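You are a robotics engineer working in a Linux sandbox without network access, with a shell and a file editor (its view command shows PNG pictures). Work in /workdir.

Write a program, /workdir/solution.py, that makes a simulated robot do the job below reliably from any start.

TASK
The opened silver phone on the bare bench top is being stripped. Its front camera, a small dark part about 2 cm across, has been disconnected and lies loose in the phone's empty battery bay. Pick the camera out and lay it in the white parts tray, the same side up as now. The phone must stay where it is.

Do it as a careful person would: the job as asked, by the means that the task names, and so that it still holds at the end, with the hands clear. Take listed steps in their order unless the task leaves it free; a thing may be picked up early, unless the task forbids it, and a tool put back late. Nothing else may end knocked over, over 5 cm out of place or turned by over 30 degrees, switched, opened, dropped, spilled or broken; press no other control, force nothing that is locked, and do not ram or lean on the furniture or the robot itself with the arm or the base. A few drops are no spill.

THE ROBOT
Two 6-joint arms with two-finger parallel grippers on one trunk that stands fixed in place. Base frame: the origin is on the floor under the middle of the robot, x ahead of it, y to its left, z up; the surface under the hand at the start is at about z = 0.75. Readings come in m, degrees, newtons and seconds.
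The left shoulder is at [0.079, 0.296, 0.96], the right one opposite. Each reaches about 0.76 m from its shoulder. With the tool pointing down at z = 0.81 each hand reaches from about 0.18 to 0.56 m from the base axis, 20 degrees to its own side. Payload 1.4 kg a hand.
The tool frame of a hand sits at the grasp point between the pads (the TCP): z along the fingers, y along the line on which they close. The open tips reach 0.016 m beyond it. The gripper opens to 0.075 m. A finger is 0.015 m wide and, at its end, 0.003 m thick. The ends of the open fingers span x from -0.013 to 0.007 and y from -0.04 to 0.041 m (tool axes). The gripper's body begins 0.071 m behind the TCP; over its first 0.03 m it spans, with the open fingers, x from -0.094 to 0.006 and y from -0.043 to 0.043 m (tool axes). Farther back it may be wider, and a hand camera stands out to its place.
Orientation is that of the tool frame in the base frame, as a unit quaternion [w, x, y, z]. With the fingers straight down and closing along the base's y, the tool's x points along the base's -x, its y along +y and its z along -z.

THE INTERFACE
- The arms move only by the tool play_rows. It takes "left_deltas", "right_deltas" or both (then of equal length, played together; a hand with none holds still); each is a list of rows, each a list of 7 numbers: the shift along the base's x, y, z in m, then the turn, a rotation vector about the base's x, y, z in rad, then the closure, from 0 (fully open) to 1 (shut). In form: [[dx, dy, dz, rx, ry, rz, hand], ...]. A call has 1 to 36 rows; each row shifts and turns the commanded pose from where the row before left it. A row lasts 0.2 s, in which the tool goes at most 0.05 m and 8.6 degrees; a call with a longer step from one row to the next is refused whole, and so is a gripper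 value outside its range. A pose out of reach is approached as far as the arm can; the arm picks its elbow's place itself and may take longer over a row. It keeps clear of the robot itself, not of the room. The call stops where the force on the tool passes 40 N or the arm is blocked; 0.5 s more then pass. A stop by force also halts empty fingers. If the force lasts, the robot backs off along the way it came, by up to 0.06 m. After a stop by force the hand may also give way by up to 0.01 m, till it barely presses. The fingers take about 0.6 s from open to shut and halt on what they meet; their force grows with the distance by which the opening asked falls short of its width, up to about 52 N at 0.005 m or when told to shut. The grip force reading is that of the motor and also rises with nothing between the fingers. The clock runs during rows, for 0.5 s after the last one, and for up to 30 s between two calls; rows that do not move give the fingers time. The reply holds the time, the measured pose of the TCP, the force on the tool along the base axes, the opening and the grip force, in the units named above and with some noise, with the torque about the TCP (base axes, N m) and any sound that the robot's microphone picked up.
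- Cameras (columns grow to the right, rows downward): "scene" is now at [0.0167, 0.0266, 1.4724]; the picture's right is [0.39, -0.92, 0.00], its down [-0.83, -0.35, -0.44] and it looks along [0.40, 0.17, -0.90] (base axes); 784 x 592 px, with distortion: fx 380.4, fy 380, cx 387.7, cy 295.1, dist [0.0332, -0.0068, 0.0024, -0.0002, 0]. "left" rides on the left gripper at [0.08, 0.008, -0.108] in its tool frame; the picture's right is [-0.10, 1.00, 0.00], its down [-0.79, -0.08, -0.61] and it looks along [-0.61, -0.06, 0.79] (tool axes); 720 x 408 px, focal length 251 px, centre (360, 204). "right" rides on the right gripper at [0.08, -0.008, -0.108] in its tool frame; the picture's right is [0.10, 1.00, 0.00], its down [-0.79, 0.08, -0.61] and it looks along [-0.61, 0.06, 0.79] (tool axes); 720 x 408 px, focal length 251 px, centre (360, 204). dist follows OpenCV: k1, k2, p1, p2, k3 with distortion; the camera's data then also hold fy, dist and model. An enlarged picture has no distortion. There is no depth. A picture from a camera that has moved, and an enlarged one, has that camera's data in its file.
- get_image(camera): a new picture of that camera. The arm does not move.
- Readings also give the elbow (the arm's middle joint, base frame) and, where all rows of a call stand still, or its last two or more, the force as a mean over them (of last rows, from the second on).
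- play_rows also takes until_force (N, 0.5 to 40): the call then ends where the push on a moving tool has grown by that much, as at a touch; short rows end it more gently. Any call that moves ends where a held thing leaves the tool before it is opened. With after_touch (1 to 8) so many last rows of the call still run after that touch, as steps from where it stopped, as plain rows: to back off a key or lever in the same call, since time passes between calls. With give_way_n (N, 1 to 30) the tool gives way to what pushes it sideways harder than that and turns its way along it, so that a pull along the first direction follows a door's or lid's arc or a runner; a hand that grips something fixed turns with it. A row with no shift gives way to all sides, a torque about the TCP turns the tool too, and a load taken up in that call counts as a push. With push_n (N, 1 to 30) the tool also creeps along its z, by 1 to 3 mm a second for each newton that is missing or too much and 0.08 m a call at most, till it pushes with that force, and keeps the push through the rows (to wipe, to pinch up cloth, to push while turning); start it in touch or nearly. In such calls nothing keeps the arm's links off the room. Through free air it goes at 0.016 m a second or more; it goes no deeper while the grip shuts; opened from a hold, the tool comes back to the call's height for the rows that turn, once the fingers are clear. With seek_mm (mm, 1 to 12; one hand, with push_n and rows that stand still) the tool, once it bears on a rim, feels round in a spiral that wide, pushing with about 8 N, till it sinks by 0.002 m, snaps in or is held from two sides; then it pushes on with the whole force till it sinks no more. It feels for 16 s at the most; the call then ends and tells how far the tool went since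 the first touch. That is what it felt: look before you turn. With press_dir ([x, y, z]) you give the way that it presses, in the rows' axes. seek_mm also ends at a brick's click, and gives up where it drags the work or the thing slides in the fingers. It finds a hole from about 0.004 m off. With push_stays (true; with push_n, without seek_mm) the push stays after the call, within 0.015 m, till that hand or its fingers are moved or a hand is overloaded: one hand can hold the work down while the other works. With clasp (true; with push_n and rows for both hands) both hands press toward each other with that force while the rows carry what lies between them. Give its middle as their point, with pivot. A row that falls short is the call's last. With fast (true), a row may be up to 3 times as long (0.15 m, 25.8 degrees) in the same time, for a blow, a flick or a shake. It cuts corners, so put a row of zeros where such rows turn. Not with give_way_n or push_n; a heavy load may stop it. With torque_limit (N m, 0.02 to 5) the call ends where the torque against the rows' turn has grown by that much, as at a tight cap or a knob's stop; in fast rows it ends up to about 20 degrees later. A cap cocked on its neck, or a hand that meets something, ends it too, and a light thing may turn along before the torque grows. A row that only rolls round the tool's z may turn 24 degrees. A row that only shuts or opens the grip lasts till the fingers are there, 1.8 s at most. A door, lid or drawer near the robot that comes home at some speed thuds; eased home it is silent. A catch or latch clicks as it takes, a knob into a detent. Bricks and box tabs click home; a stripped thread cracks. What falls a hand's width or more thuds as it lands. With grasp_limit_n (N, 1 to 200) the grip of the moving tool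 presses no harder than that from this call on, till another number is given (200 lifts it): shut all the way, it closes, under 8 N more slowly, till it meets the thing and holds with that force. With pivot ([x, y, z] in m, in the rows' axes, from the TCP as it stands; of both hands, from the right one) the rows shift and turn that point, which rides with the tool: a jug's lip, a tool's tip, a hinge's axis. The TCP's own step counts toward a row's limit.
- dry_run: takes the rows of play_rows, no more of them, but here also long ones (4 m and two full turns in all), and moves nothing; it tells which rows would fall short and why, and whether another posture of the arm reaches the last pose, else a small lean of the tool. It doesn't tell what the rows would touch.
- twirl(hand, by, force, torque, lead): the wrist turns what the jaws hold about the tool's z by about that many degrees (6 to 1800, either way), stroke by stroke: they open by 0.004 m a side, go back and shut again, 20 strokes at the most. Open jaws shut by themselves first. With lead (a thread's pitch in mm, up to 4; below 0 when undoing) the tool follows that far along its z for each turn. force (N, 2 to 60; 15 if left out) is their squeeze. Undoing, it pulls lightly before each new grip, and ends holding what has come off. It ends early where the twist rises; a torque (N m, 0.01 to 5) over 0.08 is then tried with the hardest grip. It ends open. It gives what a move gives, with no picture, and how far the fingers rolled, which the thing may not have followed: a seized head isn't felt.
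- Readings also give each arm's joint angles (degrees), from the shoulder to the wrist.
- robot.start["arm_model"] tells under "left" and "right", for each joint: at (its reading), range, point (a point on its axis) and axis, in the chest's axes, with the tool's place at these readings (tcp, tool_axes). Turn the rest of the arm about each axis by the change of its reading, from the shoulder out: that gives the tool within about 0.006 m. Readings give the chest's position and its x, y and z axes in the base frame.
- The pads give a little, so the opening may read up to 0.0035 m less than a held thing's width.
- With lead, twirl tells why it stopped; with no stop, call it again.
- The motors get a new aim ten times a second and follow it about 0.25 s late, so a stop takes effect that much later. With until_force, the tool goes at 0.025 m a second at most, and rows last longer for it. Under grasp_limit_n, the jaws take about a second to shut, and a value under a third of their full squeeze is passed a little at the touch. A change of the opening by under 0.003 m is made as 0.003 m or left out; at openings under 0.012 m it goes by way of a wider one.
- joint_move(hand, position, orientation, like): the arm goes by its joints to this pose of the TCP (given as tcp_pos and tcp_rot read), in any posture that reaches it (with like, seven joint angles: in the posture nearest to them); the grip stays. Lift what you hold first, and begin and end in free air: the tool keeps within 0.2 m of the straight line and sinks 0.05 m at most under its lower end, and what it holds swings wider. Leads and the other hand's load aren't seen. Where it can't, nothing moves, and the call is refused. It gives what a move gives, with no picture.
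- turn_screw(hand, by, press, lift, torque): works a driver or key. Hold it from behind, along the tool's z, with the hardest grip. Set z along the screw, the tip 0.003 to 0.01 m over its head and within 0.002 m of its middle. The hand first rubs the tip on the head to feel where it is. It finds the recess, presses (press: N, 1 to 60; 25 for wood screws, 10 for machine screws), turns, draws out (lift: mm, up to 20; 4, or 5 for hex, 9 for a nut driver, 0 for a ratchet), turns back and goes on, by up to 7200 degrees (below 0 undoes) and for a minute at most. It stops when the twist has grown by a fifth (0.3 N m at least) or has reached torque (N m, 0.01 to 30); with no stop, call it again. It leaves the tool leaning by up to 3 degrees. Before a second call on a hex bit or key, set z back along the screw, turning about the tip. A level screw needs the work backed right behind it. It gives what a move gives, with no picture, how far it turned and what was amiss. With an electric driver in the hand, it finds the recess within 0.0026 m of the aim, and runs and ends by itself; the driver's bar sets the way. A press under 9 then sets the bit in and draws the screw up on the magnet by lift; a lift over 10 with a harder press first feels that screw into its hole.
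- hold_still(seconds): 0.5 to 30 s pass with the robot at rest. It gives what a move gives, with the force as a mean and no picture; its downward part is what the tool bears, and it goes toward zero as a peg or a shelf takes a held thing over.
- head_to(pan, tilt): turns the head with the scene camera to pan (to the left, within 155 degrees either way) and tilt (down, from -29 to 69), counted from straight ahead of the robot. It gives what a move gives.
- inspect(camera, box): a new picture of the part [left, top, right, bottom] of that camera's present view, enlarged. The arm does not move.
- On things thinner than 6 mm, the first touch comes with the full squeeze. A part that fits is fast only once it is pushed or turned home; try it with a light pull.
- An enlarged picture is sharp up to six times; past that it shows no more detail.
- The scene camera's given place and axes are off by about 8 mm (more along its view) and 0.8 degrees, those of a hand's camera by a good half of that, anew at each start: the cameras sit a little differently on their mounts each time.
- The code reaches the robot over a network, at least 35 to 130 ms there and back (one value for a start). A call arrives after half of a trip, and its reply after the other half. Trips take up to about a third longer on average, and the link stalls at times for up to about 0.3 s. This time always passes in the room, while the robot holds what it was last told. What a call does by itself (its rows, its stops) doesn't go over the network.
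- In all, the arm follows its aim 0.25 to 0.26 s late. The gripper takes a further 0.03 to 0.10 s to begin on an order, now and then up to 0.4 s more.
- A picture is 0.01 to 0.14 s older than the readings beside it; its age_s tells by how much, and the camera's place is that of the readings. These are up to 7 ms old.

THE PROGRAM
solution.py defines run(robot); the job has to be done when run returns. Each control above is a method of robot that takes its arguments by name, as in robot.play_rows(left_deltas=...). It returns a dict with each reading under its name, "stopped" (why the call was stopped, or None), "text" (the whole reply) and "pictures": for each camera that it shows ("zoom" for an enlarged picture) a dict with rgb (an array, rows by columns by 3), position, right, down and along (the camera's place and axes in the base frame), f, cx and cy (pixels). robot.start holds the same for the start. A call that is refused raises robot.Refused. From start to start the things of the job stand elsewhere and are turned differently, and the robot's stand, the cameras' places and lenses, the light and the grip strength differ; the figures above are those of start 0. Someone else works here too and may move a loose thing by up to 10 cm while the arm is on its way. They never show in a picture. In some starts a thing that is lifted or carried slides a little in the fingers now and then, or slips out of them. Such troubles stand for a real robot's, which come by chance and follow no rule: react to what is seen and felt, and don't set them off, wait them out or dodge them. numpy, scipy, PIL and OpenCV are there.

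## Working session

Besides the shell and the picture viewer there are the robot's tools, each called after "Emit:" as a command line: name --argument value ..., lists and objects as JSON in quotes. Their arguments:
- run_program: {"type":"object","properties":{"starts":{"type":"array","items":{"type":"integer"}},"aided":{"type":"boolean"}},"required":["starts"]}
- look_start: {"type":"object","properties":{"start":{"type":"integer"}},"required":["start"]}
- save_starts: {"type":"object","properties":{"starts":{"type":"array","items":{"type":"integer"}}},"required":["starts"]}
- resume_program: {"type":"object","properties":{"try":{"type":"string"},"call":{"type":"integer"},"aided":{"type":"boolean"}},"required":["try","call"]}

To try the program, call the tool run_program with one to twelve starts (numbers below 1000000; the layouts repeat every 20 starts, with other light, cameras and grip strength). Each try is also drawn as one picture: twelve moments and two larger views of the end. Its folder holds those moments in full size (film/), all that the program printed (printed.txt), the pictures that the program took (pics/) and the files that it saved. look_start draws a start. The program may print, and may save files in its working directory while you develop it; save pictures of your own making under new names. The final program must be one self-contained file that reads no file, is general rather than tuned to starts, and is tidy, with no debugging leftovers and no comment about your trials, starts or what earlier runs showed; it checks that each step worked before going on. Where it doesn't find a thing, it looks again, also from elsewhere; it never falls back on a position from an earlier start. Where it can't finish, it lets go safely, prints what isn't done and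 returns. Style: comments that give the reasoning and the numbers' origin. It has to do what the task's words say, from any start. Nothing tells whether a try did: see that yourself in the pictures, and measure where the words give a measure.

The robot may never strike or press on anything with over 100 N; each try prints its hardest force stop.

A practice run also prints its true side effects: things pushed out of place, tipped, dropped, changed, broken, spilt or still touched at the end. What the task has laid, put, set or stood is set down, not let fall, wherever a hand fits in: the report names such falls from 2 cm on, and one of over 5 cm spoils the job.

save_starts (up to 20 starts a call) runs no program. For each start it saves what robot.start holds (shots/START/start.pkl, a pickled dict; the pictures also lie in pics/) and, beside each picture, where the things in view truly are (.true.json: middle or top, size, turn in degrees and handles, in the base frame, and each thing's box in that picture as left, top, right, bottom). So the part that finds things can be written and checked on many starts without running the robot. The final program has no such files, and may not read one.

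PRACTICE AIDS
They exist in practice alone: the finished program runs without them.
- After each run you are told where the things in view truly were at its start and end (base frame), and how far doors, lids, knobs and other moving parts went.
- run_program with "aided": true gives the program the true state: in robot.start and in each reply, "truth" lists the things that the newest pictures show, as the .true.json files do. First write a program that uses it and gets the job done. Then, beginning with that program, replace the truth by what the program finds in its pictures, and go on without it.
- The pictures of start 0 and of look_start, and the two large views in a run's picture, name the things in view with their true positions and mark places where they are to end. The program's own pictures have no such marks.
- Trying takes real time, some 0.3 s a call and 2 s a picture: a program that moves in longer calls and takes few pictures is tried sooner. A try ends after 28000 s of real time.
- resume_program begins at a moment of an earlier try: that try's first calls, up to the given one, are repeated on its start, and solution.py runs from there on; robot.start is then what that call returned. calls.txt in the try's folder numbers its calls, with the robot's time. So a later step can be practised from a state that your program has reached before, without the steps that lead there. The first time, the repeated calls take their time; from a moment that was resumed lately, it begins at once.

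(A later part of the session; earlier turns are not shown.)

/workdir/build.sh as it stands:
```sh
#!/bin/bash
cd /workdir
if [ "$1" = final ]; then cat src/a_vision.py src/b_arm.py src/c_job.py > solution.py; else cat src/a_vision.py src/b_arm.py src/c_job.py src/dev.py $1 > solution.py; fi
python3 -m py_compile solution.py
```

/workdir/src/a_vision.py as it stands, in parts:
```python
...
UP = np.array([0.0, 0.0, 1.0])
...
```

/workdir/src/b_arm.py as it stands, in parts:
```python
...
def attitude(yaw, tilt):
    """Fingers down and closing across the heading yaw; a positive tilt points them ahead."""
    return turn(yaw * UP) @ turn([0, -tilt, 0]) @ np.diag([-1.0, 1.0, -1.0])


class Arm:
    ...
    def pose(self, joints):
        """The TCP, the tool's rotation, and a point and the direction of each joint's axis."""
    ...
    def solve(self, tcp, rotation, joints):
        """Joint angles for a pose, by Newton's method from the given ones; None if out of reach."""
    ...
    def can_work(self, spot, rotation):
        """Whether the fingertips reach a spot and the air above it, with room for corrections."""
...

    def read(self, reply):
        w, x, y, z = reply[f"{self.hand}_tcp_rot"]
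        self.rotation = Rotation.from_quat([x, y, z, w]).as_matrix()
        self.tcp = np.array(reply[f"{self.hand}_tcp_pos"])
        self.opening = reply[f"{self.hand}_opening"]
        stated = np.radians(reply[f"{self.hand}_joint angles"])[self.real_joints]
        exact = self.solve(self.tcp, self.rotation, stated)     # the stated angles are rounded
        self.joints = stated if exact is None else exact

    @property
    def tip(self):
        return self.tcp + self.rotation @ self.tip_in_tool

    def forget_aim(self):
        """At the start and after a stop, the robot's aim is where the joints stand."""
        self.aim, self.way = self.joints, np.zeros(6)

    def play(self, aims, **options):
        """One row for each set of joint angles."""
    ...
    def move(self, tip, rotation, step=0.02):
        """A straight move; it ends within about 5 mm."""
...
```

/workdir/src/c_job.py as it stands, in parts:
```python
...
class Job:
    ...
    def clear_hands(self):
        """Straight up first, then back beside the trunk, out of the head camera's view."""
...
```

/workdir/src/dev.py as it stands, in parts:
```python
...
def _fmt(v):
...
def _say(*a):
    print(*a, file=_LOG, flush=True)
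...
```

```bash
cd /workdir; sed -n 24,105p runs/009_start23/dev.txt | sed -e 's/  */ /g' | grep -v "#\|match_part\|locate" | cut -c1-150
```

```text
sight_part tip-spot [18.5, -9.5, 58.7] yaw 0 offset [-11.2, 8.7, -11.3]
 J cmd 1.50 1.01 6.47 -4.21 3.04 -4.76 | got 1.05 -0.18 8.35 -5.11 2.48 -4.99 | lead 0.35 0.40 0.60 -0.54 0.24 -0.10 | dtip [-16.5, 9.9, -34.9]
 move l [524.4, 104.8, 764.7] err [-2.5, 2.3, -1.3] R[0.1, 0.0, -0.1] open 17.9 F [-0.7, 0.1, -0.1] t 17.0
sight_part tip-spot [-5.8, 4.4, 13.6] yaw 0 offset [-3.6, 4.8, -1.2]
 J cmd -0.41 1.38 -3.18 -0.90 -1.36 -0.22 | got -0.21 2.24 -4.33 -0.10 -0.97 -0.27 | lead 0.15 -0.45 1.76 -1.34 -0.16 -0.05 | dtip [13.4, -6.7, -0.8]
 move l [532.1, 100.8, 761.8] err [3.2, -0.5, 0.9] R[-0.3, -0.2, 0.1] open 17.9 F [-4.2, 2.0, 0.7] t 18.4
sight_part tip-spot [6.4, -3.2, 13.7] yaw 0 offset [-2.3, 5.6, -2.0]
 J cmd . . . 0.98 . . | got -0.11 -0.33 1.77 -0.76 -0.14 -0.05 | lead 0.26 -0.13 -0.01 0.40 -0.02 . | dtip [-3.9, 2.2, -4.8]
 J cmd 0.41 . . . . . | got 0.32 -0.35 0.98 -0.46 0.09 -0.03 | lead 0.35 0.22 -0.99 0.86 -0.11 0.03 | dtip [-2.6, -1.6, -1.2]
 J cmd -0.54 . . -0.74 . . | got -0.21 0.11 -0.34 -0.18 -0.12 0.01 | lead 0.02 0.11 -0.65 0.30 0.01 0.02 | dtip [2.6, 0.5, 0.5]
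 J cmd -0.04 . . 0.65 . . | got -0.07 -0.38 1.19 -0.56 0.02 -0.05 | lead 0.04 0.49 -1.84 1.52 -0.01 0.07 | dtip [-1.9, 1.5, -1.9]
 J cmd . . . -0.66 . . | got 0.05 0.17 -0.48 -0.05 0.01 0.03 | lead -0.01 0.32 -1.36 0.90 -0.03 0.04 | dtip [1.8, -1.2, 0.6]
 J cmd . . . 0.71 . . | got -0.01 0.06 -0.22 0.84 -0.12 0.03 | lead . 0.26 -1.14 0.77 0.09 0.01 | dtip [-2.8, 0.8, 0.5]
line_up goal [527.9, 103.5, 749.0]
 J cmd . 0.23 . . . . | got 0.04 0.01 -0.19 0.32 0.07 -0.07 | lead -0.04 0.48 -0.96 0.46 0.03 0.08 | dtip [-0.5, 0.2, 0.7]
 J cmd . 0.23 . . . . | got 0.08 0.15 -0.40 0.25 0.01 0.08 | lead -0.12 0.56 -0.56 0.21 0.01 0.01 | dtip [0.1, -0.8, 0.4]
 J cmd . 0.23 . . . . | got -0.14 -0.25 0.58 -0.59 -0.05 -0.04 | lead 0.03 1.04 -1.14 0.80 0.06 0.04 | dtip [1.0, 0.8, -0.4]
 J cmd . 0.23 . . . . | got -0.06 0.17 -0.27 0.31 -0.08 -0.04 | lead 0.08 1.10 -0.87 0.49 0.14 0.09 | dtip [-0.5, 0.5, -0.3]
 J cmd . 0.23 . . . . | got 0.04 0.87 -1.09 0.64 0.10 0.06 | lead 0.05 0.47 0.22 -0.15 0.04 0.03 | dtip [-0.3, 0.1, -2.7]
 J cmd . 0.23 . . . . | got 0.01 -0.10 0.28 -0.19 . 0.01 | lead 0.03 0.80 -0.06 0.04 0.04 0.02 | dtip [-0.3, 0.0, -0.4]
 J cmd . 0.24 . . . . | got 0.05 0.30 0.35 -0.03 0.03 -0.04 | lead -0.01 0.74 -0.41 0.07 0.01 0.05 | dtip [-2.7, 0.8, -4.0]
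 J cmd . 0.24 . . . . | got 0.03 -0.04 0.09 -0.04 0.00 0.03 | lead -0.04 1.02 -0.49 0.11 0.01 0.03 | dtip [-0.2, -0.2, 0.0]
 J cmd . 0.24 . . . . | got -0.01 -0.14 0.33 -0.19 . -0.01 | lead -0.03 1.40 -0.82 0.29 0.01 0.03 | dtip [-0.3, 0.2, -0.2]
 J cmd . -0.33 . . . . | got 0.01 0.35 -0.70 0.35 . 0.01 | lead -0.04 0.72 -0.12 -0.06 0.01 0.02 | dtip [0.7, -0.4, 0.0]
touch_down tip [525.6, 103.8, 749.5] open 17.9 grip 0.1
sight_part tip-spot [-2.8, 0.6, 0.0] yaw 0 offset [-2.3, 5.6, -2.0]
 J cmd . -2.23 . . . . | got 0.00 -0.35 0.02 -0.18 -0.06 -0.02 | lead -0.05 -1.16 -0.14 0.12 0.07 0.04 | dtip [1.7, -1.0, 2.9]
 J cmd . -0.60 . . . . | got 0.02 -1.10 0.48 -0.25 -0.05 -0.02 | lead -0.07 -0.66 -0.62 0.37 0.12 0.06 | dtip [2.2, -1.3, 7.3]
rise tip [529.6, 101.5, 759.7] open 17.9 grip 0.1
 J cmd -0.07 . . -0.78 . . | got -0.10 0.09 -0.56 -0.11 0.07 -0.02 | lead -0.04 -0.74 -0.06 -0.30 0.05 0.08 | dtip [3.3, -0.2, 1.7]
 J cmd . . . 0.69 . . | got 0.03 0.02 -0.04 0.38 . 0.05 | lead -0.07 -0.76 -0.02 0.01 0.05 0.03 | dtip [-1.6, 0.3, 0.0]
 J cmd . . . -0.63 . . | got -0.04 -0.21 -0.06 -0.72 -0.01 0.02 | lead -0.04 -0.55 0.04 0.09 0.06 0.01 | dtip [4.1, -1.4, 2.0]
 J cmd . . . 1.03 . . | got -0.04 0.07 -0.29 1.05 -0.07 -0.10 | lead 0.00 -0.62 0.32 0.08 0.13 0.11 | dtip [-3.3, 1.6, 0.7]
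 J cmd 0.41 . . -0.69 . . | got 0.16 0.11 -0.19 -0.28 0.03 0.02 | lead 0.25 -0.73 0.52 -0.33 0.10 0.09 | dtip [1.2, -2.0, -0.1]
 J cmd -0.44 . . 0.69 . . | got -0.18 -0.32 0.65 0.03 -0.02 0.07 | lead -0.01 -0.41 -0.14 0.33 0.13 0.02 | dtip [-1.6, 2.3, -0.1]
line_up goal [527.4, 103.2, 749.5]
 J cmd . 1.51 . . . . | got 0.02 0.47 -0.20 0.24 0.07 0.04 | lead -0.02 0.63 0.06 0.10 0.06 -0.02 | dtip [-1.5, 0.7, -3.2]
 J cmd . 0.23 . . . . | got -0.06 -0.30 1.25 -0.73 -0.09 -0.05 | lead 0.04 1.17 -1.19 0.83 0.14 0.02 | dtip [-1.8, 1.1, -2.8]
 J cmd . 0.24 . . . . | got 0.05 0.90 -1.31 1.04 0.02 -0.03 | lead -0.01 0.50 0.12 -0.21 0.12 0.05 | dtip [-1.2, 0.1, -2.0]
 J cmd . 0.24 . . . . | got 0.02 -0.18 0.59 -0.51 0.04 0.01 | lead -0.03 0.92 -0.46 0.30 0.08 0.04 | dtip [-0.1, -0.0, -1.0]
 J cmd . 0.24 . . . . | got -0.05 0.68 -0.65 0.58 0.02 -0.02 | lead 0.03 0.47 0.19 -0.28 0.06 0.07 | dtip [-1.4, 1.2, -3.0]
 J cmd . 0.24 . . . . | got -0.02 -0.37 0.71 -0.59 -0.04 -0.03 | lead 0.05 1.08 -0.52 0.32 0.10 0.10 | dtip [0.4, -0.0, 0.1]
 J cmd . 0.24 . . . . | got -0.01 0.98 -1.34 0.83 -0.05 -0.10 | lead 0.06 0.33 0.83 -0.51 0.15 0.20 | dtip [-0.3, 0.2, -2.6]
 J cmd . 0.24 . . . . | got 0.06 -0.29 0.54 -0.35 0.04 0.05 | lead . 0.87 0.29 -0.16 0.10 0.15 | dtip [-0.3, -0.3, 0.2]
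 J cmd . 0.24 . . . . | got . -0.13 0.30 -0.17 . . | lead . 1.23 -0.01 0.01 0.10 0.15 | dtip [-0.3, 0.1, -0.2]
 J cmd . -0.35 . . . . | got -0.02 0.15 -0.33 0.17 . -0.02 | lead 0.02 0.72 0.32 -0.17 0.11 0.16 | dtip [0.4, 0.0, 0.1]
touch_down tip [525.6, 105.1, 749.6] open 17.9 grip 0.7
sight_part tip-spot [-3.0, 1.2, 0.0] yaw 0 offset [-2.3, 5.6, -2.0]
 J cmd . -2.23 . . . . | got -0.05 -0.29 0.25 . -0.11 0.07 | lead 0.07 -1.22 0.07 -0.17 0.21 0.10 | dtip [-0.2, 0.2, 1.4]
 J cmd . -0.78 . . . . | got 0.12 -0.81 0.23 -0.21 0.17 0.07 | lead -0.05 -1.19 -0.16 0.04 0.04 0.03 | dtip [2.2, -1.5, 5.8]
rise tip [527.7, 103.7, 756.8] open 17.9 grip 0.1
 J cmd . . . -1.02 . . | got -0.05 0.16 -0.82 -0.26 -0.16 0.03 | lead . -1.35 0.66 -0.72 0.20 . | dtip [4.5, -2.0, 2.1]
 J cmd . . . 0.73 . . | got -0.01 -0.18 0.33 0.13 0.14 -0.01 | lead 0.01 -1.18 0.33 -0.12 0.06 0.01 | dtip [-1.4, 1.2, 0.1]
 J cmd . . . -0.62 . . | got . -0.10 0.01 -0.53 -0.04 -0.14 | lead 0.01 -1.08 0.32 -0.21 0.10 0.15 | dtip [2.5, -1.1, 0.8]
 J cmd . . . 0.84 . . | got -0.03 0.02 -0.21 1.03 -0.05 0.02 | lead 0.04 -1.09 0.53 -0.39 0.15 0.14 | dtip [-3.3, 1.5, 0.9]
 J cmd . . . -0.90 . . | got 0.07 -0.52 0.57 -1.35 0.12 0.10 | lead -0.03 -0.58 -0.04 0.06 0.04 0.04 | dtip [4.6, -2.2, 1.9]
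 J cmd . . . 0.91 . . | got -0.05 -0.19 0.22 0.81 -0.06 . | lead 0.03 -0.38 -0.26 0.16 0.10 0.04 | dtip [-3.7, 1.9, 0.8]
line_up goal [527.6, 103.9, 749.6]
 J cmd . 1.51 . . . . | got 0.02 1.17 -2.28 1.37 0.04 0.03 | lead 0.01 -0.03 2.02 -1.21 0.06 0.01 | dtip [1.2, -0.6, -0.1]
 J cmd . 0.23 . . . . | got 0.01 -0.12 0.95 -0.47 -0.01 -0.09 | lead 0.01 0.32 1.08 -0.74 0.08 0.10 | dtip [-2.1, 0.9, -3.1]
 J cmd . 0.23 . . . . | got . -0.43 1.53 -0.98 -0.04 0.01 | lead 0.01 0.98 -0.45 0.24 0.11 0.09 | dtip [-1.7, 0.6, -2.9]
 J cmd . 0.24 . . . . | got 0.05 0.70 -0.66 0.59 0.03 0.09 | lead -0.04 0.52 0.21 -0.35 0.08 0.01 | dtip [-1.8, 0.3, -3.1]
 J cmd . 0.24 . . . . | got 0.03 -0.28 0.66 -0.60 0.08 0.01 | lead -0.07 1.04 -0.45 0.25 0.01 . | dtip [0.3, -0.1, -0.5]
 J cmd . 0.24 . . . . | got 0.07 0.79 -0.52 0.45 -0.01 -0.01 | lead -0.14 0.48 0.07 -0.20 0.02 0.01 | dtip [-2.3, 0.3, -4.4]
 J cmd . 0.24 . . . . | got -0.08 0.15 -0.39 0.13 0.04 0.03 | lead -0.06 0.57 0.45 -0.33 -0.02 -0.02 | dtip [1.1, 0.4, 0.4]
 J cmd . 0.24 . . . . | got 0.03 0.27 -0.27 0.47 -0.05 -0.06 | lead -0.09 0.54 0.72 -0.80 0.03 0.04 | dtip [-1.7, 0.4, -1.1]
 J cmd . 0.24 . . . . | got 0.01 -0.41 0.57 -0.52 0.01 -0.01 | lead -0.10 1.19 0.15 -0.27 0.02 0.04 | dtip [0.8, -0.4, 1.0]
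 J cmd . -0.63 . . . . | got -0.06 0.57 -1.13 0.67 -0.05 -0.05 | lead -0.04 -0.01 1.28 -0.94 0.07 0.10 | dtip [0.9, 0.1, 0.0]
touch_down tip [525.3, 104.8, 749.5] open 17.9 grip 0.0
```

```bash
cd /workdir; sed -n '33,$p' runs/009_start28/dev.txt | sed -e 's/  */ /g' | grep -v "match_part\|locate" | cut -c1-260
```

```text
 J cmd -0.08 1.72 1.85 -3.20 0.09 -0.93 | got 0.07 0.04 2.09 -3.36 0.36 -0.55 | lead -0.22 0.47 0.35 -0.39 0.42 -0.17 | dtip [1.1, 0.7, -8.6]
 move l [434.7, 149.4, 767.5] err [0.3, -0.3, 1.7] R[0.2, -0.4, -0.2] open 17.3 F [0.6, -0.2, 1.5] t 19.1
 #15 inspect left camera [426.0, 149.0, 753.0] -90 phone [430.0, 140.0, 753.0] -90 s tray [374.0, -109.0, 757.0] -84
sight_part tip-spot [5.3, -1.7, 14.3] yaw 0 offset [2.5, 10.8, 4.0]
 J cmd 0.43 . . -0.12 . . | got 0.23 -0.01 0.23 -0.21 0.02 0.11 | lead -0.01 0.48 0.12 -0.29 0.40 -0.28 | dtip [-1.1, -1.3, -0.8]
 J cmd -0.47 . . -0.14 . . | got -0.32 0.07 -0.16 0.17 -0.08 -0.19 | lead -0.16 0.41 0.28 -0.61 0.48 -0.08 | dtip [0.8, 2.0, 0.1]
 J cmd 0.49 . . -0.16 . . | got 0.11 0.03 -0.05 -0.08 0.05 -0.01 | lead 0.21 0.38 0.33 -0.69 0.43 -0.08 | dtip [0.3, -0.8, -0.0]
 J cmd 0.06 . . . . . | got -0.03 -0.03 0.05 -0.13 0.04 -0.03 | lead 0.30 0.41 0.28 -0.56 0.39 -0.04 | dtip [0.4, 0.2, -0.0]
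 J cmd 0.10 . . . . . | got 0.16 . 0.08 -0.07 0.02 0.15 | lead 0.25 0.41 0.20 -0.49 0.37 -0.20 | dtip [-0.6, -1.0, -0.3]
line_up goal [428.7, 150.8, 755.0]
 J cmd . 0.30 . . . . | got 0.13 0.05 -0.05 -0.32 0.13 -0.23 | lead 0.11 0.66 0.25 -0.17 0.24 0.03 | dtip [1.3, -0.9, -0.2]
 J cmd . 0.30 . . . . | got -0.01 0.30 0.05 0.11 -0.07 0.01 | lead 0.12 0.66 0.19 -0.29 0.31 0.03 | dtip [-1.8, 0.5, -2.2]
 J cmd . 0.30 . . . . | got -0.07 -0.04 0.18 -0.29 -0.06 0.04 | lead 0.20 1.00 0.02 0.00 0.38 -0.02 | dtip [0.3, 0.2, -0.4]
 J cmd . 0.30 . . . . | got 0.01 0.32 0.12 0.08 0.02 -0.09 | lead 0.18 0.97 -0.10 -0.07 0.35 0.07 | dtip [-2.1, 0.9, -2.6]
 J cmd . 0.30 . . . . | got 0.02 0.45 0.28 -0.37 -0.02 0.03 | lead 0.16 0.82 -0.38 0.30 0.38 0.04 | dtip [-1.8, 0.4, -4.1]
 J cmd . 0.30 . . . . | got 0.02 0.12 0.07 -0.19 . 0.02 | lead 0.14 1.00 -0.45 0.49 0.37 0.03 | dtip [-0.1, -0.1, -1.1]
 J cmd . 0.30 . . . . | got -0.07 0.30 -0.12 0.22 0.07 -0.06 | lead 0.21 1.00 -0.34 0.28 0.31 0.09 | dtip [-0.9, 1.2, -1.6]
 J cmd . 0.30 . . . . | got 0.06 0.11 -0.14 0.14 -0.04 0.06 | lead 0.16 1.19 -0.19 0.13 0.34 0.03 | dtip [-0.2, -0.5, -0.2]
 J cmd . 0.30 . . . . | got . -0.06 0.14 -0.18 0.04 -0.01 | lead 0.16 1.55 -0.33 0.31 0.30 0.04 | dtip [0.1, 0.1, -0.1]
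 J cmd . -0.41 . . . . | got . 0.05 -0.14 0.20 -0.04 0.01 | lead 0.16 1.10 -0.19 0.12 0.34 0.03 | dtip [-0.1, -0.1, 0.2]
touch_down tip [429.5, 149.9, 756.1] open 17.3 grip 0.0
 #31 inspect left camera [426.0, 150.0, 753.0] -90 phone [430.0, 140.0, 753.0] -90 s tray [374.0, -109.0, 757.0] -84
sight_part tip-spot [2.3, 0.7, 0.0] yaw 0 offset [2.5, 10.8, 4.0]
 J cmd . -2.49 . . . . | got -0.01 -0.19 -0.38 0.57 . -0.01 | lead 0.17 -1.21 0.19 -0.45 0.34 0.04 | dtip [0.7, -0.2, 2.7]
 J cmd . -0.80 . . . . | got -0.03 -1.23 0.12 -0.34 0.13 0.15 | lead 0.20 -0.77 0.07 -0.11 0.22 -0.12 | dtip [4.8, -1.3, 7.7]
rise tip [435.0, 148.3, 766.5] open 17.3 grip 0.0
 J cmd 0.27 . . 1.09 . . | got 0.14 -0.20 0.30 0.62 -0.06 -0.19 | lead 0.33 -0.58 -0.23 0.35 0.28 0.07 | dtip [-4.4, 0.6, 0.4]
 J cmd 0.16 . . -0.74 . . | got 0.13 . -0.01 -0.14 -0.05 0.01 | lead 0.37 -0.58 -0.23 -0.24 0.33 0.06 | dtip [0.2, -1.2, -0.0]
 J cmd . . . -0.10 . . | got -0.00 0.01 -0.04 0.03 . -0.00 | lead 0.37 -0.58 -0.19 -0.37 0.33 0.06 | dtip [0.1, 0.0, 0.1]
line_up goal [426.2, 149.2, 756.1]
 J cmd . 1.58 . . . . | got 0.45 0.15 0.14 -0.54 0.30 0.31 | lead -0.08 0.85 -0.33 0.18 0.04 -0.24 | dtip [0.1, -2.7, -1.6]
 J cmd . 0.30 . . . . | got -0.13 0.14 -0.04 -0.05 -0.17 -0.12 | lead 0.06 1.01 -0.29 0.23 0.20 -0.12 | dtip [0.2, 0.5, -0.8]
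 J cmd . 0.30 . . . . | got 0.01 0.56 0.12 . 0.10 0.14 | lead 0.04 0.74 -0.40 0.23 0.11 -0.26 | dtip [-2.5, 1.1, -4.1]
 J cmd . 0.30 . . . . | got -0.05 0.38 -0.25 0.32 -0.10 -0.26 | lead 0.09 0.67 -0.16 -0.09 0.20 . | dtip [-1.0, 0.6, -1.6]
 J cmd . 0.30 . . . . | got -0.05 0.25 . -0.15 -0.05 -0.05 | lead 0.14 0.72 -0.16 0.06 0.26 0.04 | dtip [-0.1, 0.3, -1.7]
 J cmd . 0.30 . . . . | got 0.08 0.17 -0.06 0.20 0.13 0.09 | lead 0.06 0.85 -0.09 -0.14 0.12 -0.04 | dtip [-1.1, 0.2, -0.9]
 J cmd . 0.30 . . . . | got -0.02 0.04 -0.05 0.01 . -0.02 | lead 0.08 1.11 -0.05 -0.15 0.13 -0.02 | dtip [0.2, 0.1, -0.1]
 J cmd . 0.30 . . . . | got 0.05 0.02 0.04 -0.06 0.01 0.05 | lead 0.03 1.40 -0.09 -0.09 0.12 -0.07 | dtip [-0.2, -0.3, -0.3]
 J cmd . -0.57 . . . . | got -0.24 0.02 -0.19 0.17 -0.02 -0.12 | lead 0.27 0.81 0.10 -0.25 0.14 0.06 | dtip [1.1, 1.4, 0.6]
touch_down tip [427.7, 148.9, 756.4] open 17.3 grip 0.0
 #46 inspect left camera [426.0, 150.0, 753.0] -90 phone [430.0, 140.0, 753.0] -90 s tray [374.0, -109.0, 757.0] -84
sight_part tip-spot [-0.2, -1.1, 0.0] yaw 0 offset [2.5, 10.8, 4.0]
 J cmd . . . . . . | got 0.20 0.20 -0.41 0.43 -0.07 0.21 | lead 0.07 0.62 0.51 -0.69 0.21 -0.15 | dtip [-0.5, -1.7, 0.2]
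shut tip [427.3, 147.2, 756.6] open 9.5 grip 15.3
 J cmd . -6.59 . . . . | got -0.14 -4.94 0.66 -0.93 0.10 -0.06 | lead 0.22 -1.03 -0.15 0.24 0.11 -0.09 | dtip [15.4, -4.5, 30.7]
 J cmd . -0.62 . . . . | got 0.17 -0.79 0.14 -0.08 0.09 0.03 | lead 0.05 -0.87 -0.29 0.32 0.02 -0.12 | dtip [1.3, -1.5, 4.9]
rise tip [443.9, 141.1, 792.2] open 9.5 grip 12.6
== pick Grasp(left 0 6)
 J cmd 31.60 23.01 -40.62 15.09 -4.11 -25.59 | got 31.44 21.88 -41.65 16.07 -3.84 -25.33 | lead 0.20 0.27 0.74 -0.66 -0.25 -0.38 | dtip [-68.1, -255.8, 7.8]
 move l [374.5, -113.2, 793.4] err [1.4, -1.6, 6.6] R[-0.3, 0.2, 0.3] open 9.5 F [-6.1, 10.1, 0.1] t 54.3
STOPPED time: 56.2
left_tcp_pos: [0.3773, -0.1207, 0.79]
left_tcp_rot: [0.128, 0.449, 0.882, -0.062]
left_wrist_force: [0.1, -0.9, -0.5]
left_moment: [-0.01, 0.03, 0.0]
left_opening: 0.0
left_grip_force: 0.1
left_joint angles: [53.1, 62.6, 0.0, 52.3, 48.9, 90.0, -0.9]
left_elbow: [0.213, 0.0972, 1.0821]
right_tcp_pos: [0.2064, -0.3409, 0.9459]
right_tcp_rot: [-0.001, 0.0, 1.0, -0.002]
right_wrist_force: [
!! move Setback('the left arm stopped: stopped in row 2 (left hand): the held thing left the tool; the commanded pose is now the measured one')
!! place Setback('the left arm stopped: stopped in row 2 (left hand): the held thing left the tool; the commanded pose is now the measured one')
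STOPPED time: 57.2
left_tcp_pos: [0.3782, -0.1187, 0.794]
left_tcp_rot: [0.13, 0.444, 0.884, -0.063]
left_wrist_force: [-5.9, 8.5, 0.1]
left_moment: [0.01, 0.01, 0.05]
left_opening: 0.0
left_grip_force: 0.1
left_joint angles: [52.8, 61.6, 0.0, 53.4, 48.4, 90.0, -0.6]
left_elbow: [0.2121, 0.0989, 1.0862]
right_tcp_pos: [0.2064, -0.3409, 0.9459]
right_tcp_rot: [-0.001, 0.0, 1.0, -0.002]
right_wrist_force: [
!! move Setback('the left arm stopped: stopped in row 1 (left hand): the held thing left the tool; the commanded pose is now the measured one')
!! clear_hands Setback('the left arm stopped: stopped in row 1 (left hand): the held thing left the tool; the commanded pose is now the measured one')
 J cmd -63.87 -79.33 73.64 21.54 0.21 -10.58 | got -63.14 -78.82 75.26 20.31 -0.18 -10.14 | lead -0.73 -0.51 -1.62 1.24 0.39 -0.45 | dtip [-181.7, 453.5, 145.3]
 move l [200.0, 340.0, 930.0] err [-1.3, -2.1, -4.9] R[-0.1, 0.1, -0.3] open 0.0 F [1.2, -0.7, -2.5] t 60.8
== clear_hands None
 #54 get_image scene camera [378.0, -105.0, 756.0] -123 phone [430.0, 140.0, 753.0] -90 s tray [374.0, -109.0, 757.0] -83
 find_phone Found([430.0, 128.0] 0 0.83)
 find_tray Found([372.0, -124.0] 6 0.92)
 #55 inspect scene camera [378.0, -105.0, 756.0] -123 phone [430.0, 140.0, 753.0] -90 s tray [374.0, -109.0, 757.0] -83
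 #56 inspect scene camera [378.0, -105.0, 756.0] -123 phone [430.0, 140.0, 753.0] -90 s tray [374.0, -109.0, 757.0] -83
cpu 8
```

```bash
cd /workdir; python3 - <<'EOF'
s=open('/workdir/src/b_arm.py').read()
a=s.index('    def read(self, reply):'); b=s.index('    @property\n    def tip')
s=s[:a]+'''    def read(self, reply):
        self.joints = np.radians(reply[f"{self.hand}_joint angles"])[self.real_joints]
        self.tcp = np.array(reply[f"{self.hand}_tcp_pos"])
        self.rotation = self.pose(self.joints)[1]       # steadier than the read orientation
        self.opening = reply[f"{self.hand}_opening"]

'''+s[b:]
open('/workdir/src/b_arm.py','w').write(s)
EOF
cat > src/exp1.py <<'EOF'

def run(robot):
    job = Job(robot); job.clear_hands()
    T={t['name']:t for t in robot.start['truth'][::-1]}
    c=np.array(T['front camera']['centre']); arm=job.arms[0]
    tilt=6
    while not arm.can_work(c, attitude(0,np.radians(tilt))): tilt+=2
    R=attitude(0,np.radians(tilt)); rng=np.random.default_rng(1)
    arm.move(c+0.05*UP,R)
    LAG=np.radians([0.22,0.8,0.47,0.33,0.38,0.3]); log=[]
    for scheme in ('lag','lag+centre','dither1','dither2','dither3'):
        for i in range(10):
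            tip=c+0.05*UP+rng.uniform(-1,1,3)*[0.004,0.004,0.008]
            g=arm.solve(tip-R@arm.tip_in_tool,R,arm.joints); q0=arm.joints; way=np.sign(g-q0)
            if scheme=='lag': aims=[g+0.8*way*LAG]
            elif scheme=='lag+centre': aims=[g+0.9*way*LAG]*3+[g]
            elif scheme=='dither1': aims=[g+way*LAG*a*(-1)**k for k,a in enumerate(np.linspace(1.8,0,12))]
            elif scheme=='dither2': aims=[g+way*LAG*a*(-1)**k for k,a in enumerate(np.linspace(1.3,0.3,8)) for _ in range(2)]+[g]
            else: aims=[g+way*LAG*a*(-1)**k for k,a in enumerate(np.linspace(2.5,0.5,20))]+[g]
            arm.play(aims); q1=arm.joints; t1=arm.tip; f1=arm.pose(q1)[0]-arm.tcp
            log.append((scheme,g,q0,q1,tip,t1,f1))
    _pk.dump(log,open('exp.pkl','wb'))
EOF
./build.sh src/exp1.py
```

```text
(no output)
```

Emit:
run_program --starts '[23,28]' --aided true

```text
start 23: the program ran to its end; ended at 148 s after 53 calls; force stops 0; side effects: none; picture: runs/010_start23/film.png
truly, at the start (base frame, m): front camera middle [0.526, 0.099, 0.753], turned -90.0 degrees; white parts tray top [0.459, -0.085, 0.753], turned 34.0 degrees; opened phone middle [0.53, 0.09, 0.753], turned -90.0 degrees; parts tray middle [0.459, -0.085, 0.757], turned 34.0 degrees; speaker module middle [0.48, 0.07, 0.753], turned -90.0 degrees; logic board middle [0.54, 0.082, 0.753], turned -90.0 degrees
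truly, at the end (base frame, m): front camera middle [0.526, 0.099, 0.753], turned -90.0 degrees; white parts tray top [0.459, -0.085, 0.753], turned 34.0 degrees; opened phone middle [0.53, 0.09, 0.753], turned -90.0 degrees; logic board middle [0.54, 0.082, 0.753], turned -90.0 degrees; speaker module middle [0.48, 0.07, 0.753], turned -90.0 degrees; parts tray middle [0.459, -0.085, 0.757], turned 34.0 degrees; opened phone middle [0.797, 0.28, 0.8], turned -85.0 degrees; logic board middle [0.807, 0.272, 0.799], turned -85.0 degrees; opened phone middle [0.809, 0.277, 0.793], turned -82.0 degrees; mobile phone middle [0.81, 0.274, 0.786], turned -88.0 degrees; repair mat middle [0.85, 0.0, 0.786], turned -88.0 degrees; lap desk middle [0.867, 0.028, 0.766], turned -90.0 degrees; tweezer arm middle [0.809, -0.136, 0.792], turned to 3.2 degrees (shut 0.0, open 3.0); ribbed parts tray middle [0.826, 0.338, 0.752], turned -90.0 degrees; speaker module middle [0.909, 0.244, 0.816], turned -89.0 degrees; flat screwdriver middle [0.923, -0.096, 0.799], turned 177.0 degrees
truly, parts that move: tweezer arm turns from 0 (shut) to 3 (open) degrees: 3.2 at the start, 3.2 to 3.2 on the way, 3.2 at the end

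start 28: the program ran to its end; ended at 152 s after 53 calls; force stops 0; side effects: none; picture: runs/010_start28/film.png
truly, at the start (base frame, m): front camera middle [0.426, 0.149, 0.753], turned -90.0 degrees; white parts tray top [0.374, -0.109, 0.753], turned -84.0 degrees; opened phone middle [0.43, 0.14, 0.753], turned -90.0 degrees; parts tray middle [0.374, -0.109, 0.757], turned -84.0 degrees; speaker module middle [0.38, 0.12, 0.753], turned -90.0 degrees; logic board middle [0.439, 0.132, 0.753], turned -90.0 degrees; rear camera middle [0.491, 0.12, 0.753], turned -90.0 degrees; speaker module middle [0.649, 0.306, 0.8], turned -85.0 degrees
truly, at the end (base frame, m): front camera middle [0.426, 0.149, 0.753], turned -90.0 degrees; white parts tray top [0.374, -0.109, 0.753], turned -84.0 degrees; opened phone middle [0.43, 0.14, 0.753], turned -90.0 degrees; logic board middle [0.439, 0.132, 0.753], turned -90.0 degrees; speaker module middle [0.38, 0.12, 0.753], turned -90.0 degrees; rear camera middle [0.491, 0.12, 0.753], turned -90.0 degrees; speaker module middle [0.649, 0.306, 0.8], turned -85.0 degrees; parts tray middle [0.374, -0.109, 0.757], turned -84.0 degrees; opened phone middle [0.697, 0.33, 0.8], turned -85.0 degrees; logic board middle [0.707, 0.323, 0.799], turned -85.0 degrees; opened phone middle [0.709, 0.328, 0.793], turned -81.0 degrees; mobile phone middle [0.71, 0.324, 0.786], turned -88.0 degrees; repair mat middle [0.75, 0.05, 0.786], turned -88.0 degrees; lap desk middle [0.767, 0.078, 0.766], turned -90.0 degrees; tweezer arm middle [0.709, -0.086, 0.792], turned to 3.2 degrees (shut 0.0, open 3.0); ribbed parts tray middle [0.726, 0.388, 0.752], turned -90.0 degrees
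truly, parts that move: lamp switch turns from -12 (shut) to 12 (open) degrees: 12 at the start, 12 to 12 on the way, 12 at the end; tweezer arm turns from 0 (shut) to 3 (open) degrees: 3.2 at the start, 3.2 to 3.2 on the way, 3.2 at the end
```

```bash
cd /workdir; cat > t6.py <<'EOF'
import pickle,glob,sys,numpy as np
np.set_printoptions(precision=2,suppress=True,linewidth=220)
for f in sorted(glob.glob(f'runs/{sys.argv[1]}_*/exp.pkl')):
    L=pickle.load(open(f,'rb')); print(f,'fk-tcp',np.mean([l[6] for l in L],0)*1e3,np.std([l[6] for l in L],0)*1e3)
    for sch in dict.fromkeys(l[0] for l in L):
        M=[l for l in L if l[0]==sch]
        e=np.degrees([l[3]-l[1] for l in M]); w=np.sign([l[1]-l[2] for l in M]); t=np.array([l[5]-l[4] for l in M])*1e3
        print('%-11s'%sch,'mean',e.mean(0),'over',(e*w).mean(0),'sd',e.std(0),'tip',t.mean(0),t.std(0))
EOF
python3 t6.py 010
```

```text
runs/010_start23/exp.pkl fk-tcp [ 0.22 -0.17 -0.28] [0.28 0.32 0.27]
lag         mean [-0.08 -0.23  0.81 -0.43 -0.01 -0.03] over [-0.01 -0.13  0.23  0.04  0.12  0.04] sd [0.11 0.32 0.42 0.32 0.16 0.12] tip [-1.31  1.42 -1.38] [1.06 1.07 3.09]
lag+centre  mean [-0.01 -0.15  0.56 -0.22  0.01 -0.01] over [-0.03 -0.26  0.    0.27 -0.   -0.05] sd [0.13 0.36 0.7  0.48 0.08 0.13] tip [-1.34  0.84 -0.88] [1.13 1.31 2.22]
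dither1     mean [-0.03  0.05  0.1   0.1  -0.01  0.  ] over [-0.02  0.06  0.04 -0.03  0.05  0.01] sd [0.04 0.16 0.48 0.3  0.1  0.08] tip [-1.18  0.67 -0.65] [0.8  0.44 1.93]
dither2     mean [-0.03  0.15  0.17 -0.02 -0.03  0.01] over [-0.02 -0.05 -0.03  0.01 -0.01 -0.02] sd [0.11 0.13 0.38 0.22 0.14 0.12] tip [-1.28  0.76 -1.75] [1.02 0.93 1.52]
dither3     mean [ 0.01 -0.15  0.68 -0.34 -0.01  0.02] over [-0.03  0.01 -0.18 -0.22  0.02 -0.07] sd [0.08 0.34 0.64 0.44 0.08 0.12] tip [-1.62  0.56 -1.42] [0.6  0.57 1.1 ]
runs/010_start28/exp.pkl fk-tcp [-0.17  0.05  0.18] [0.26 0.25 0.24]
lag         mean [-0.02 -0.01  0.04  0.03 -0.07  0.05] over [-0.   -0.19 -0.09  0.04  0.   -0.02] sd [0.11 0.29 0.29 0.2  0.17 0.12] tip [-0.12 -0.07 -0.19] [1.3 1.1 1.5]
lag+centre  mean [ 0.08  0.02  0.12 -0.01 -0.05  0.02] over [-0.05 -0.25 -0.03 -0.09  0.11  0.03] sd [0.08 0.29 0.25 0.2  0.13 0.12] tip [-0.84 -0.51 -0.69] [1.08 0.82 2.01]
dither1     mean [ 0.    0.    0.11 -0.15 -0.   -0.05] over [-0.08 -0.13 -0.06 -0.07 -0.    0.01] sd [0.1  0.18 0.22 0.12 0.07 0.09] tip [ 0.03 -0.   -0.75] [0.61 0.77 0.91]
dither2     mean [-0.03 -0.16  0.48 -0.32 -0.01 -0.13] over [-0.02 -0.02 -0.06 -0.15  0.01 -0.01] sd [0.07 0.12 0.23 0.17 0.05 0.1 ] tip [-0.66  0.6  -0.92] [0.81 0.45 1.1 ]
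dither3     mean [-0.1  -0.02  0.45 -0.19  0.04 -0.25] over [-0.04  0.01 -0.17 -0.13 -0.05 -0.18] sd [0.06 0.2  0.28 0.16 0.06 0.08] tip [-1.35  1.69 -1.77] [1.02 0.62 0.78]
```

```bash
cd /workdir; python3 - <<'EOF'
import pickle,numpy as np
np.set_printoptions(precision=2,suppress=True,linewidth=220)
L=pickle.load(open('runs/010_start23/exp.pkl','rb'))
print(np.degrees(L[0][1]))
for l in L[20:]: print(l[0],np.degrees(l[3]-l[1]),np.round((l[5]-l[4])*1e3,1))
EOF
grep -n "J cmd" runs/010_start28/dev.txt | tail -3 | cut -c1-200
```

```text
[22.43 61.47 48.43 58.99 94.56 22.  ]
dither1 [-0.08  0.12 -0.48  0.51 -0.02  0.06] [-0.5  0.6  1.3]
dither1 [ 0.05  0.28 -0.37  0.3  -0.16 -0.03] [-0.5 -0.4 -0.3]
dither1 [ 0.02 -0.03  0.38 -0.17 -0.03 -0.05] [-1.1  0.6 -1.3]
dither1 [-0.03  0.11 -0.6   0.56  0.15  0.11] [-0.1  0.7  1.8]
dither1 [-0.03 -0.05  0.25  0.09  0.08  0.1 ] [-1.3  0.4 -0.1]
dither1 [-0.02  0.31  0.18  0.09 -0.03  0.11] [-2.1  1.2 -3.4]
dither1 [-0.08 -0.09  1.15 -0.54 -0.05 -0.15] [-3.   1.3 -4.2]
dither1 [-0.07 -0.1   0.04  0.16  0.1  -0.04] [-0.8  0.9  1. ]
dither1 [-0.04  0.13  0.24 -0.01  0.02 -0.01] [-1.4  0.6 -2. ]
dither1 [-0.02 -0.18  0.26 -0.02 -0.17 -0.08] [-1.1  0.8  0.7]
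dither2 [ 0.    0.08  0.51 -0.22  0.23 -0.06] [-1.6  1.7 -2.7]
dither2 [-0.17  0.39  0.15  0.12 -0.1  -0.03] [-1.5  2.4 -3.2]
dither2 [-0.13  0.23 -0.08  0.03 -0.24  0.2 ] [-0.5  0.3 -1.6]
dither2 [-0.1   0.22 -0.1   0.39  0.01 -0.17] [-1.9  1.6 -1.1]
dither2 [ 0.03  0.2  -0.02  0.12  0.11  0.16] [-1.   0.8 -1. ]
dither2 [-0.12  0.26 -0.48  0.2  -0.03 -0.09] [ 0.6  0.4 -0.2]
dither2 [-0.14  0.15  0.4  -0.27 -0.24 -0.11] [-1.4  0.8 -2.8]
dither2 [ 0.15  0.08  1.   -0.33  0.    0.09] [-3.6  0.7 -4.8]
dither2 [ 0.07 -0.12  0.23 -0.04  0.02  0.1 ] [-0.9 -0.2  0.5]
dither2 [ 0.11  0.03  0.12 -0.16 -0.11  0.04] [-1.  -0.9 -0.6]
dither3 [ 0.01 -0.29  1.35 -0.95  0.13  0.13] [-2.   0.5 -3.5]
dither3 [ 0.11  0.18  0.2  -0.1  -0.05 -0.06] [-1.7 -0.1 -2. ]
dither3 [ 0.02 -0.46  1.1  -0.49  0.1   0.06] [-2.2  0.9 -0.9]
dither3 [ 0.08 -0.24  0.5   0.01 -0.07 -0.08] [-2.1  0.5  0.3]
dither3 [-0.02 -0.14  0.49 -0.13 -0.06  0.11] [-1.3  0.4 -0.5]
dither3 [-0.03  0.13  0.04  0.03  0.    0.1 ] [-0.5  0.2 -0.7]
dither3 [-0.04  0.53 -0.55  0.4  -0.02 -0.11] [-0.6  0.4 -1.7]
dither3 [-0.14 -0.31  0.87 -0.39 -0.18 -0.2 ] [-1.4  1.7 -0.8]
dither3 [ 0.13 -0.15  1.1  -0.74  0.01  0.16] [-2.2 -0.4 -2.9]
dither3 [ 0.01 -0.73  1.73 -1.01 -0.01  0.14] [-2.1  1.3 -1.5]
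55:      J cmd  0.37 -0.22  0.16  0.07  0.04  0.36 | got  0.30     .  0.10 -0.20  0.10  0.40 | lead  0.19 -0.20 -0.13  0.13 -0.04  0.19 | dtip [0.0, -2.0, -0.1]
56:      J cmd -0.58 -0.55  0.31  0.22 -0.06 -0.58 | got -0.50 -0.80  0.60  0.20 -0.10 -0.60 | lead  0.10  0.05 -0.42  0.14     .  0.21 | dtip [-1.3, 4.3, 3.2]
57:      J cmd  0.16  0.77 -0.76 -0.01  0.02  0.16 | got  0.10  0.60 -0.70 -0.20     .  0.10 | lead  0.17  0.22 -0.47  0.34  0.02  0.27 | dtip [3.2, -2.0, -1.6]
```

```bash
cd /workdir; cat > src/exp1.py <<'EOF'

def run(robot):
    job = Job(robot); job.clear_hands()
    T={t['name']:t for t in robot.start['truth'][::-1]}
    c=np.array(T['front camera']['centre']); arm=job.arms[0]
    tilt=6
    while not arm.can_work(c, attitude(0,np.radians(tilt))): tilt+=2
    R=attitude(0,np.radians(tilt))
    arm.move(c+0.06*UP,R)
    def show(t): _say('X',t,arm._r['left_joint angles'],_fmt(arm.tcp),arm._r['left_tcp_rot'],arm._r['left_wrist_force'])
    for i in range(4): arm.read(robot.hold_still(seconds=0.5)); show('hold')
    for i in range(6): arm.play([arm.aim]); show('zero')
    for i in range(12): arm.play([arm.aim+np.radians([0,0.25,0,0,0,0])]); show('sh')
    for i in range(8): arm.play([arm.aim+np.radians([0,0,0,-0.25,0,0])]); show('wr')
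EOF
./build.sh src/exp1.py
```

```text
(no output)
```

Emit:
run_program --starts '[23]' --aided true

```text
start 23: the program ran to its end; ended at 33 s after 33 calls; force stops 0; side effects: none; picture: runs/011_start23/film.png
truly, at the start (base frame, m): front camera middle [0.526, 0.099, 0.753], turned -90.0 degrees; white parts tray top [0.459, -0.085, 0.753], turned 34.0 degrees; opened phone middle [0.53, 0.09, 0.753], turned -90.0 degrees; parts tray middle [0.459, -0.085, 0.757], turned 34.0 degrees; speaker module middle [0.48, 0.07, 0.753], turned -90.0 degrees; logic board middle [0.54, 0.082, 0.753], turned -90.0 degrees
truly, at the end (base frame, m): front camera middle [0.526, 0.099, 0.753], turned -90.0 degrees; white parts tray top [0.459, -0.085, 0.753], turned 34.0 degrees; opened phone middle [0.53, 0.09, 0.753], turned -90.0 degrees; logic board middle [0.54, 0.082, 0.753], turned -90.0 degrees; speaker module middle [0.48, 0.07, 0.753], turned -90.0 degrees; parts tray middle [0.459, -0.085, 0.757], turned 34.0 degrees; opened phone middle [0.797, 0.28, 0.8], turned -85.0 degrees; logic board middle [0.807, 0.272, 0.799], turned -85.0 degrees; mobile phone middle [0.81, 0.274, 0.786], turned -88.0 degrees; repair mat middle [0.85, 0.0, 0.786], turned -88.0 degrees; lap desk middle [0.867, 0.028, 0.766], turned -90.0 degrees; tweezer arm middle [0.809, -0.136, 0.792], turned to 3.2 degrees (shut 0.0, open 3.0); inline switch middle [0.816, 0.351, 0.761], turned -78.0 degrees; ribbed parts tray middle [0.826, 0.338, 0.752], turned -90.0 degrees; speaker module middle [0.909, 0.244, 0.816], turned -89.0 degrees; flat screwdriver middle [0.923, -0.096, 0.799], turned 177.0 degrees
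truly, parts that move: tweezer arm turns from 0 (shut) to 3 (open) degrees: 3.2 at the start, 3.2 to 3.2 on the way, 3.2 at the end
```

```bash
cd /workdir; grep "^X" runs/011_start23/dev.txt
```

```text
X hold [22.8, 62.4, 0.0, 43.8, 63.2, 93.9, 22.1] [528.8, 97.3, 827.1] [0.099, 0.003, 0.995, -0.004] [4.2, -1.5, 2.9]
X hold [22.8, 62.4, 0.0, 43.8, 63.2, 93.9, 22.1] [528.8, 97.3, 827.0] [0.099, 0.003, 0.995, -0.004] [3.6, -1.6, 2.3]
X hold [22.8, 62.4, 0.0, 43.8, 63.1, 93.9, 22.1] [528.7, 97.3, 826.9] [0.098, 0.003, 0.995, -0.004] [3.4, -1.4, 2.4]
X hold [22.8, 62.4, 0.0, 43.8, 63.1, 93.9, 22.1] [528.6, 97.3, 826.8] [0.098, 0.003, 0.995, -0.004] [4.0, -0.7, 1.3]
X zero [22.8, 62.4, 0.0, 43.8, 63.1, 93.9, 22.1] [528.5, 97.3, 826.7] [0.098, 0.003, 0.995, -0.004] [3.4, -1.2, 1.3]
X zero [22.8, 62.4, 0.0, 43.8, 63.1, 94.0, 22.1] [528.5, 97.3, 826.6] [0.098, 0.003, 0.995, -0.004] [2.8, -1.7, 2.3]
X zero [22.8, 62.4, 0.0, 43.9, 63.1, 94.0, 22.1] [528.2, 97.1, 826.6] [0.098, 0.003, 0.995, -0.004] [3.8, -1.3, 1.5]
X zero [22.8, 62.4, 0.0, 43.9, 63.1, 94.0, 22.1] [528.2, 97.1, 826.6] [0.098, 0.003, 0.995, -0.004] [3.9, -1.1, 2.2]
X zero [22.8, 62.4, 0.0, 43.9, 63.1, 94.0, 22.1] [528.1, 97.1, 826.5] [0.098, 0.003, 0.995, -0.004] [3.5, -1.2, 1.1]
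X zero [22.8, 62.4, 0.0, 43.9, 63.1, 94.0, 22.1] [528.1, 97.0, 826.4] [0.098, 0.003, 0.995, -0.004] [3.0, 0.1, 2.5]
X sh [22.8, 62.3, 0.0, 45.0, 62.4, 94.0, 22.1] [526.8, 98.0, 822.7] [0.096, 0.003, 0.995, -0.003] [0.7, 0.7, 1.0]
X sh [22.9, 63.0, 0.0, 44.2, 63.2, 94.3, 22.1] [525.6, 98.7, 820.5] [0.092, 0.003, 0.996, 0.002] [-10.0, 4.4, -0.4]
X sh [22.9, 62.7, 0.0, 44.7, 62.6, 94.2, 22.1] [526.4, 98.7, 820.5] [0.094, 0.003, 0.996, 0.0] [1.6, -0.3, 0.7]
X sh [22.8, 63.1, 0.0, 44.7, 62.6, 94.2, 22.1] [525.6, 99.0, 817.1] [0.091, 0.003, 0.996, 0.001] [-12.7, 5.7, -0.7]
X sh [22.9, 63.1, 0.0, 44.7, 62.6, 94.2, 22.1] [525.5, 99.0, 816.8] [0.091, 0.003, 0.996, 0.002] [-9.3, 3.5, 0.5]
X sh [22.9, 63.0, 0.0, 45.0, 62.3, 94.2, 22.1] [525.6, 99.0, 816.8] [0.091, 0.003, 0.996, 0.001] [-1.3, 1.0, 1.6]
X sh [22.9, 64.4, 0.0, 43.2, 63.6, 94.3, 22.1] [524.9, 99.0, 813.0] [0.085, 0.004, 0.996, 0.005] [8.5, -3.4, 0.3]
X sh [22.7, 64.4, 0.0, 43.9, 63.1, 94.2, 22.1] [524.3, 100.7, 809.6] [0.083, 0.003, 0.997, 0.006] [-12.3, 5.8, 0.3]
X sh [22.8, 64.2, 0.0, 44.4, 62.7, 94.3, 22.1] [524.1, 100.0, 809.5] [0.085, 0.003, 0.996, 0.005] [3.3, -1.3, 2.0]
X sh [22.7, 65.3, 0.0, 43.0, 63.8, 94.3, 22.1] [523.4, 101.9, 805.6] [0.078, 0.003, 0.997, 0.009] [-10.1, 3.6, 1.2]
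X sh [22.9, 65.0, 0.0, 44.1, 63.0, 94.3, 22.1] [522.0, 100.6, 803.3] [0.078, 0.004, 0.997, 0.008] [-5.7, 2.5, 1.8]
X sh [22.9, 65.1, 0.0, 44.4, 62.8, 94.2, 22.1] [521.4, 100.5, 802.1] [0.077, 0.004, 0.997, 0.008] [-11.4, 4.5, 1.0]
X wr [22.8, 65.8, 0.0, 43.4, 63.2, 94.3, 22.1] [522.2, 100.8, 800.4] [0.076, 0.004, 0.997, 0.009] [-5.0, 2.6, 1.0]
X wr [22.9, 65.5, 0.0, 43.8, 62.6, 94.2, 22.1] [523.5, 100.1, 800.4] [0.079, 0.004, 0.997, 0.007] [0.1, -1.1, 0.9]
X wr [22.9, 65.6, 0.0, 44.1, 62.1, 94.2, 22.2] [524.1, 99.6, 798.5] [0.08, 0.004, 0.997, 0.006] [6.2, -2.9, -0.1]
X wr [22.9, 65.9, 0.0, 43.5, 62.4, 94.2, 22.1] [524.5, 99.2, 798.3] [0.079, 0.004, 0.997, 0.006] [-12.9, 5.7, -0.6]
X wr [22.8, 65.7, 0.0, 43.8, 62.1, 94.2, 22.1] [524.7, 99.6, 798.4] [0.081, 0.004, 0.997, 0.007] [0.2, 0.1, 0.4]
X wr [22.9, 65.6, 0.0, 44.6, 61.2, 94.3, 22.1] [525.3, 99.4, 796.4] [0.084, 0.004, 0.996, 0.007] [0.7, -0.7, 0.2]
X wr [22.9, 66.0, 0.0, 43.5, 61.7, 94.3, 22.1] [527.3, 98.5, 797.7] [0.086, 0.004, 0.996, 0.006] [-7.2, 3.5, -0.1]
X wr [22.8, 66.1, 0.0, 42.7, 61.8, 94.3, 22.1] [530.1, 97.7, 800.4] [0.09, 0.003, 0.996, 0.003] [6.8, -3.4, -0.3]
```

```bash
cd /workdir; cat > src/exp1.py <<'EOF'

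def run(robot):
    job = Job(robot); job.clear_hands()
    T={t['name']:t for t in robot.start['truth'][::-1]}
    c=np.array(T['front camera']['centre']); arm=job.arms[0]
    tilt=6
    while not arm.can_work(c, attitude(0,np.radians(tilt))): tilt+=2
    R=attitude(0,np.radians(tilt)); rng=np.random.default_rng(1); log=[]
    def shift(d,n=1):
        p,Q=arm.pose(arm.aim)[:2]
        arm.play([arm.solve(p+np.array(d)*(i+1)/n,Q,arm.aim) for i in range(n)])
    def absolute(tip,n=1):
        shift(tip-(arm.pose(arm.aim)[0]+arm.pose(arm.aim)[1]@arm.tip_in_tool),n)
    LAG=np.radians([0.22,0.8,0.47,0.33,0.38,0.3])
    for scheme in ('C.5','C.9','D','E','F'):
        off=np.zeros(3)
        for i in range(7):
            goal=c+0.03*UP+rng.uniform(-1,1,3)*[0.002,0.002,0.002]; tr=[]
            if scheme=='E':
                absolute(goal+off+0.022*UP,2)
                absolute(goal+off,4); tr.append(arm.tip-goal); off-=0.7*(arm.tip-goal)
            else:
                arm.move(goal+0.026*UP,R); arm.move(goal+0.013*UP,R)
                for k in range(16):
                    e=goal-arm.tip
                    if scheme[0]=='C':
                        g=float(scheme[1:]); shift([g*e[0],g*e[1],-0.002])
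                    elif scheme=='D':
                        arm.move(arm.tip+[0.6*e[0],0.6*e[1],-0.002],arm.rotation)
                    else:
                        p,Q=arm.pose(arm.aim)[:2]; a=arm.solve(p+[0.6*e[0],0.6*e[1],-0.002],Q,arm.aim)
                        s=LAG*[1,0,1,1,1,0]
                        arm.play([a+s*m for m in (1,-0.8,0.6,-0.4,0)])
                    tr.append(arm.tip-goal)
                    if arm.tip[2]<goal[2]: break
            log.append((scheme,np.array(tr)))
    _pk.dump(log,open('exp.pkl','wb'))
EOF
./build.sh src/exp1.py; cat > t6.py <<'EOF'
import pickle,glob,sys,numpy as np
np.set_printoptions(precision=1,suppress=True,linewidth=220)
for f in sorted(glob.glob(f'runs/{sys.argv[1]}_*/exp.pkl')):
    L=pickle.load(open(f,'rb')); print(f)
    for sch in dict.fromkeys(l[0] for l in L):
        M=[l[1]*1e3 for l in L if l[0]==sch]
        if sch=='E': M=M[2:]
        e=np.array([m[-1] for m in M]); low=np.vstack([m[m[:,2]<6] for m in M]); dz=np.concatenate([np.diff(m[:,2]) for m in M])
        print('%-4s'%sch,'end mean',e.mean(0),'rms',np.sqrt((e**2).mean(0)),'low rms',np.sqrt((low[:,:2]**2).mean(0)),'max',np.abs(low[:,:2]).max(0),'dz',np.percentile(dz,[0,10,50,90,100]) if len(dz) else '')
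EOF
```

```text
(no output)
```

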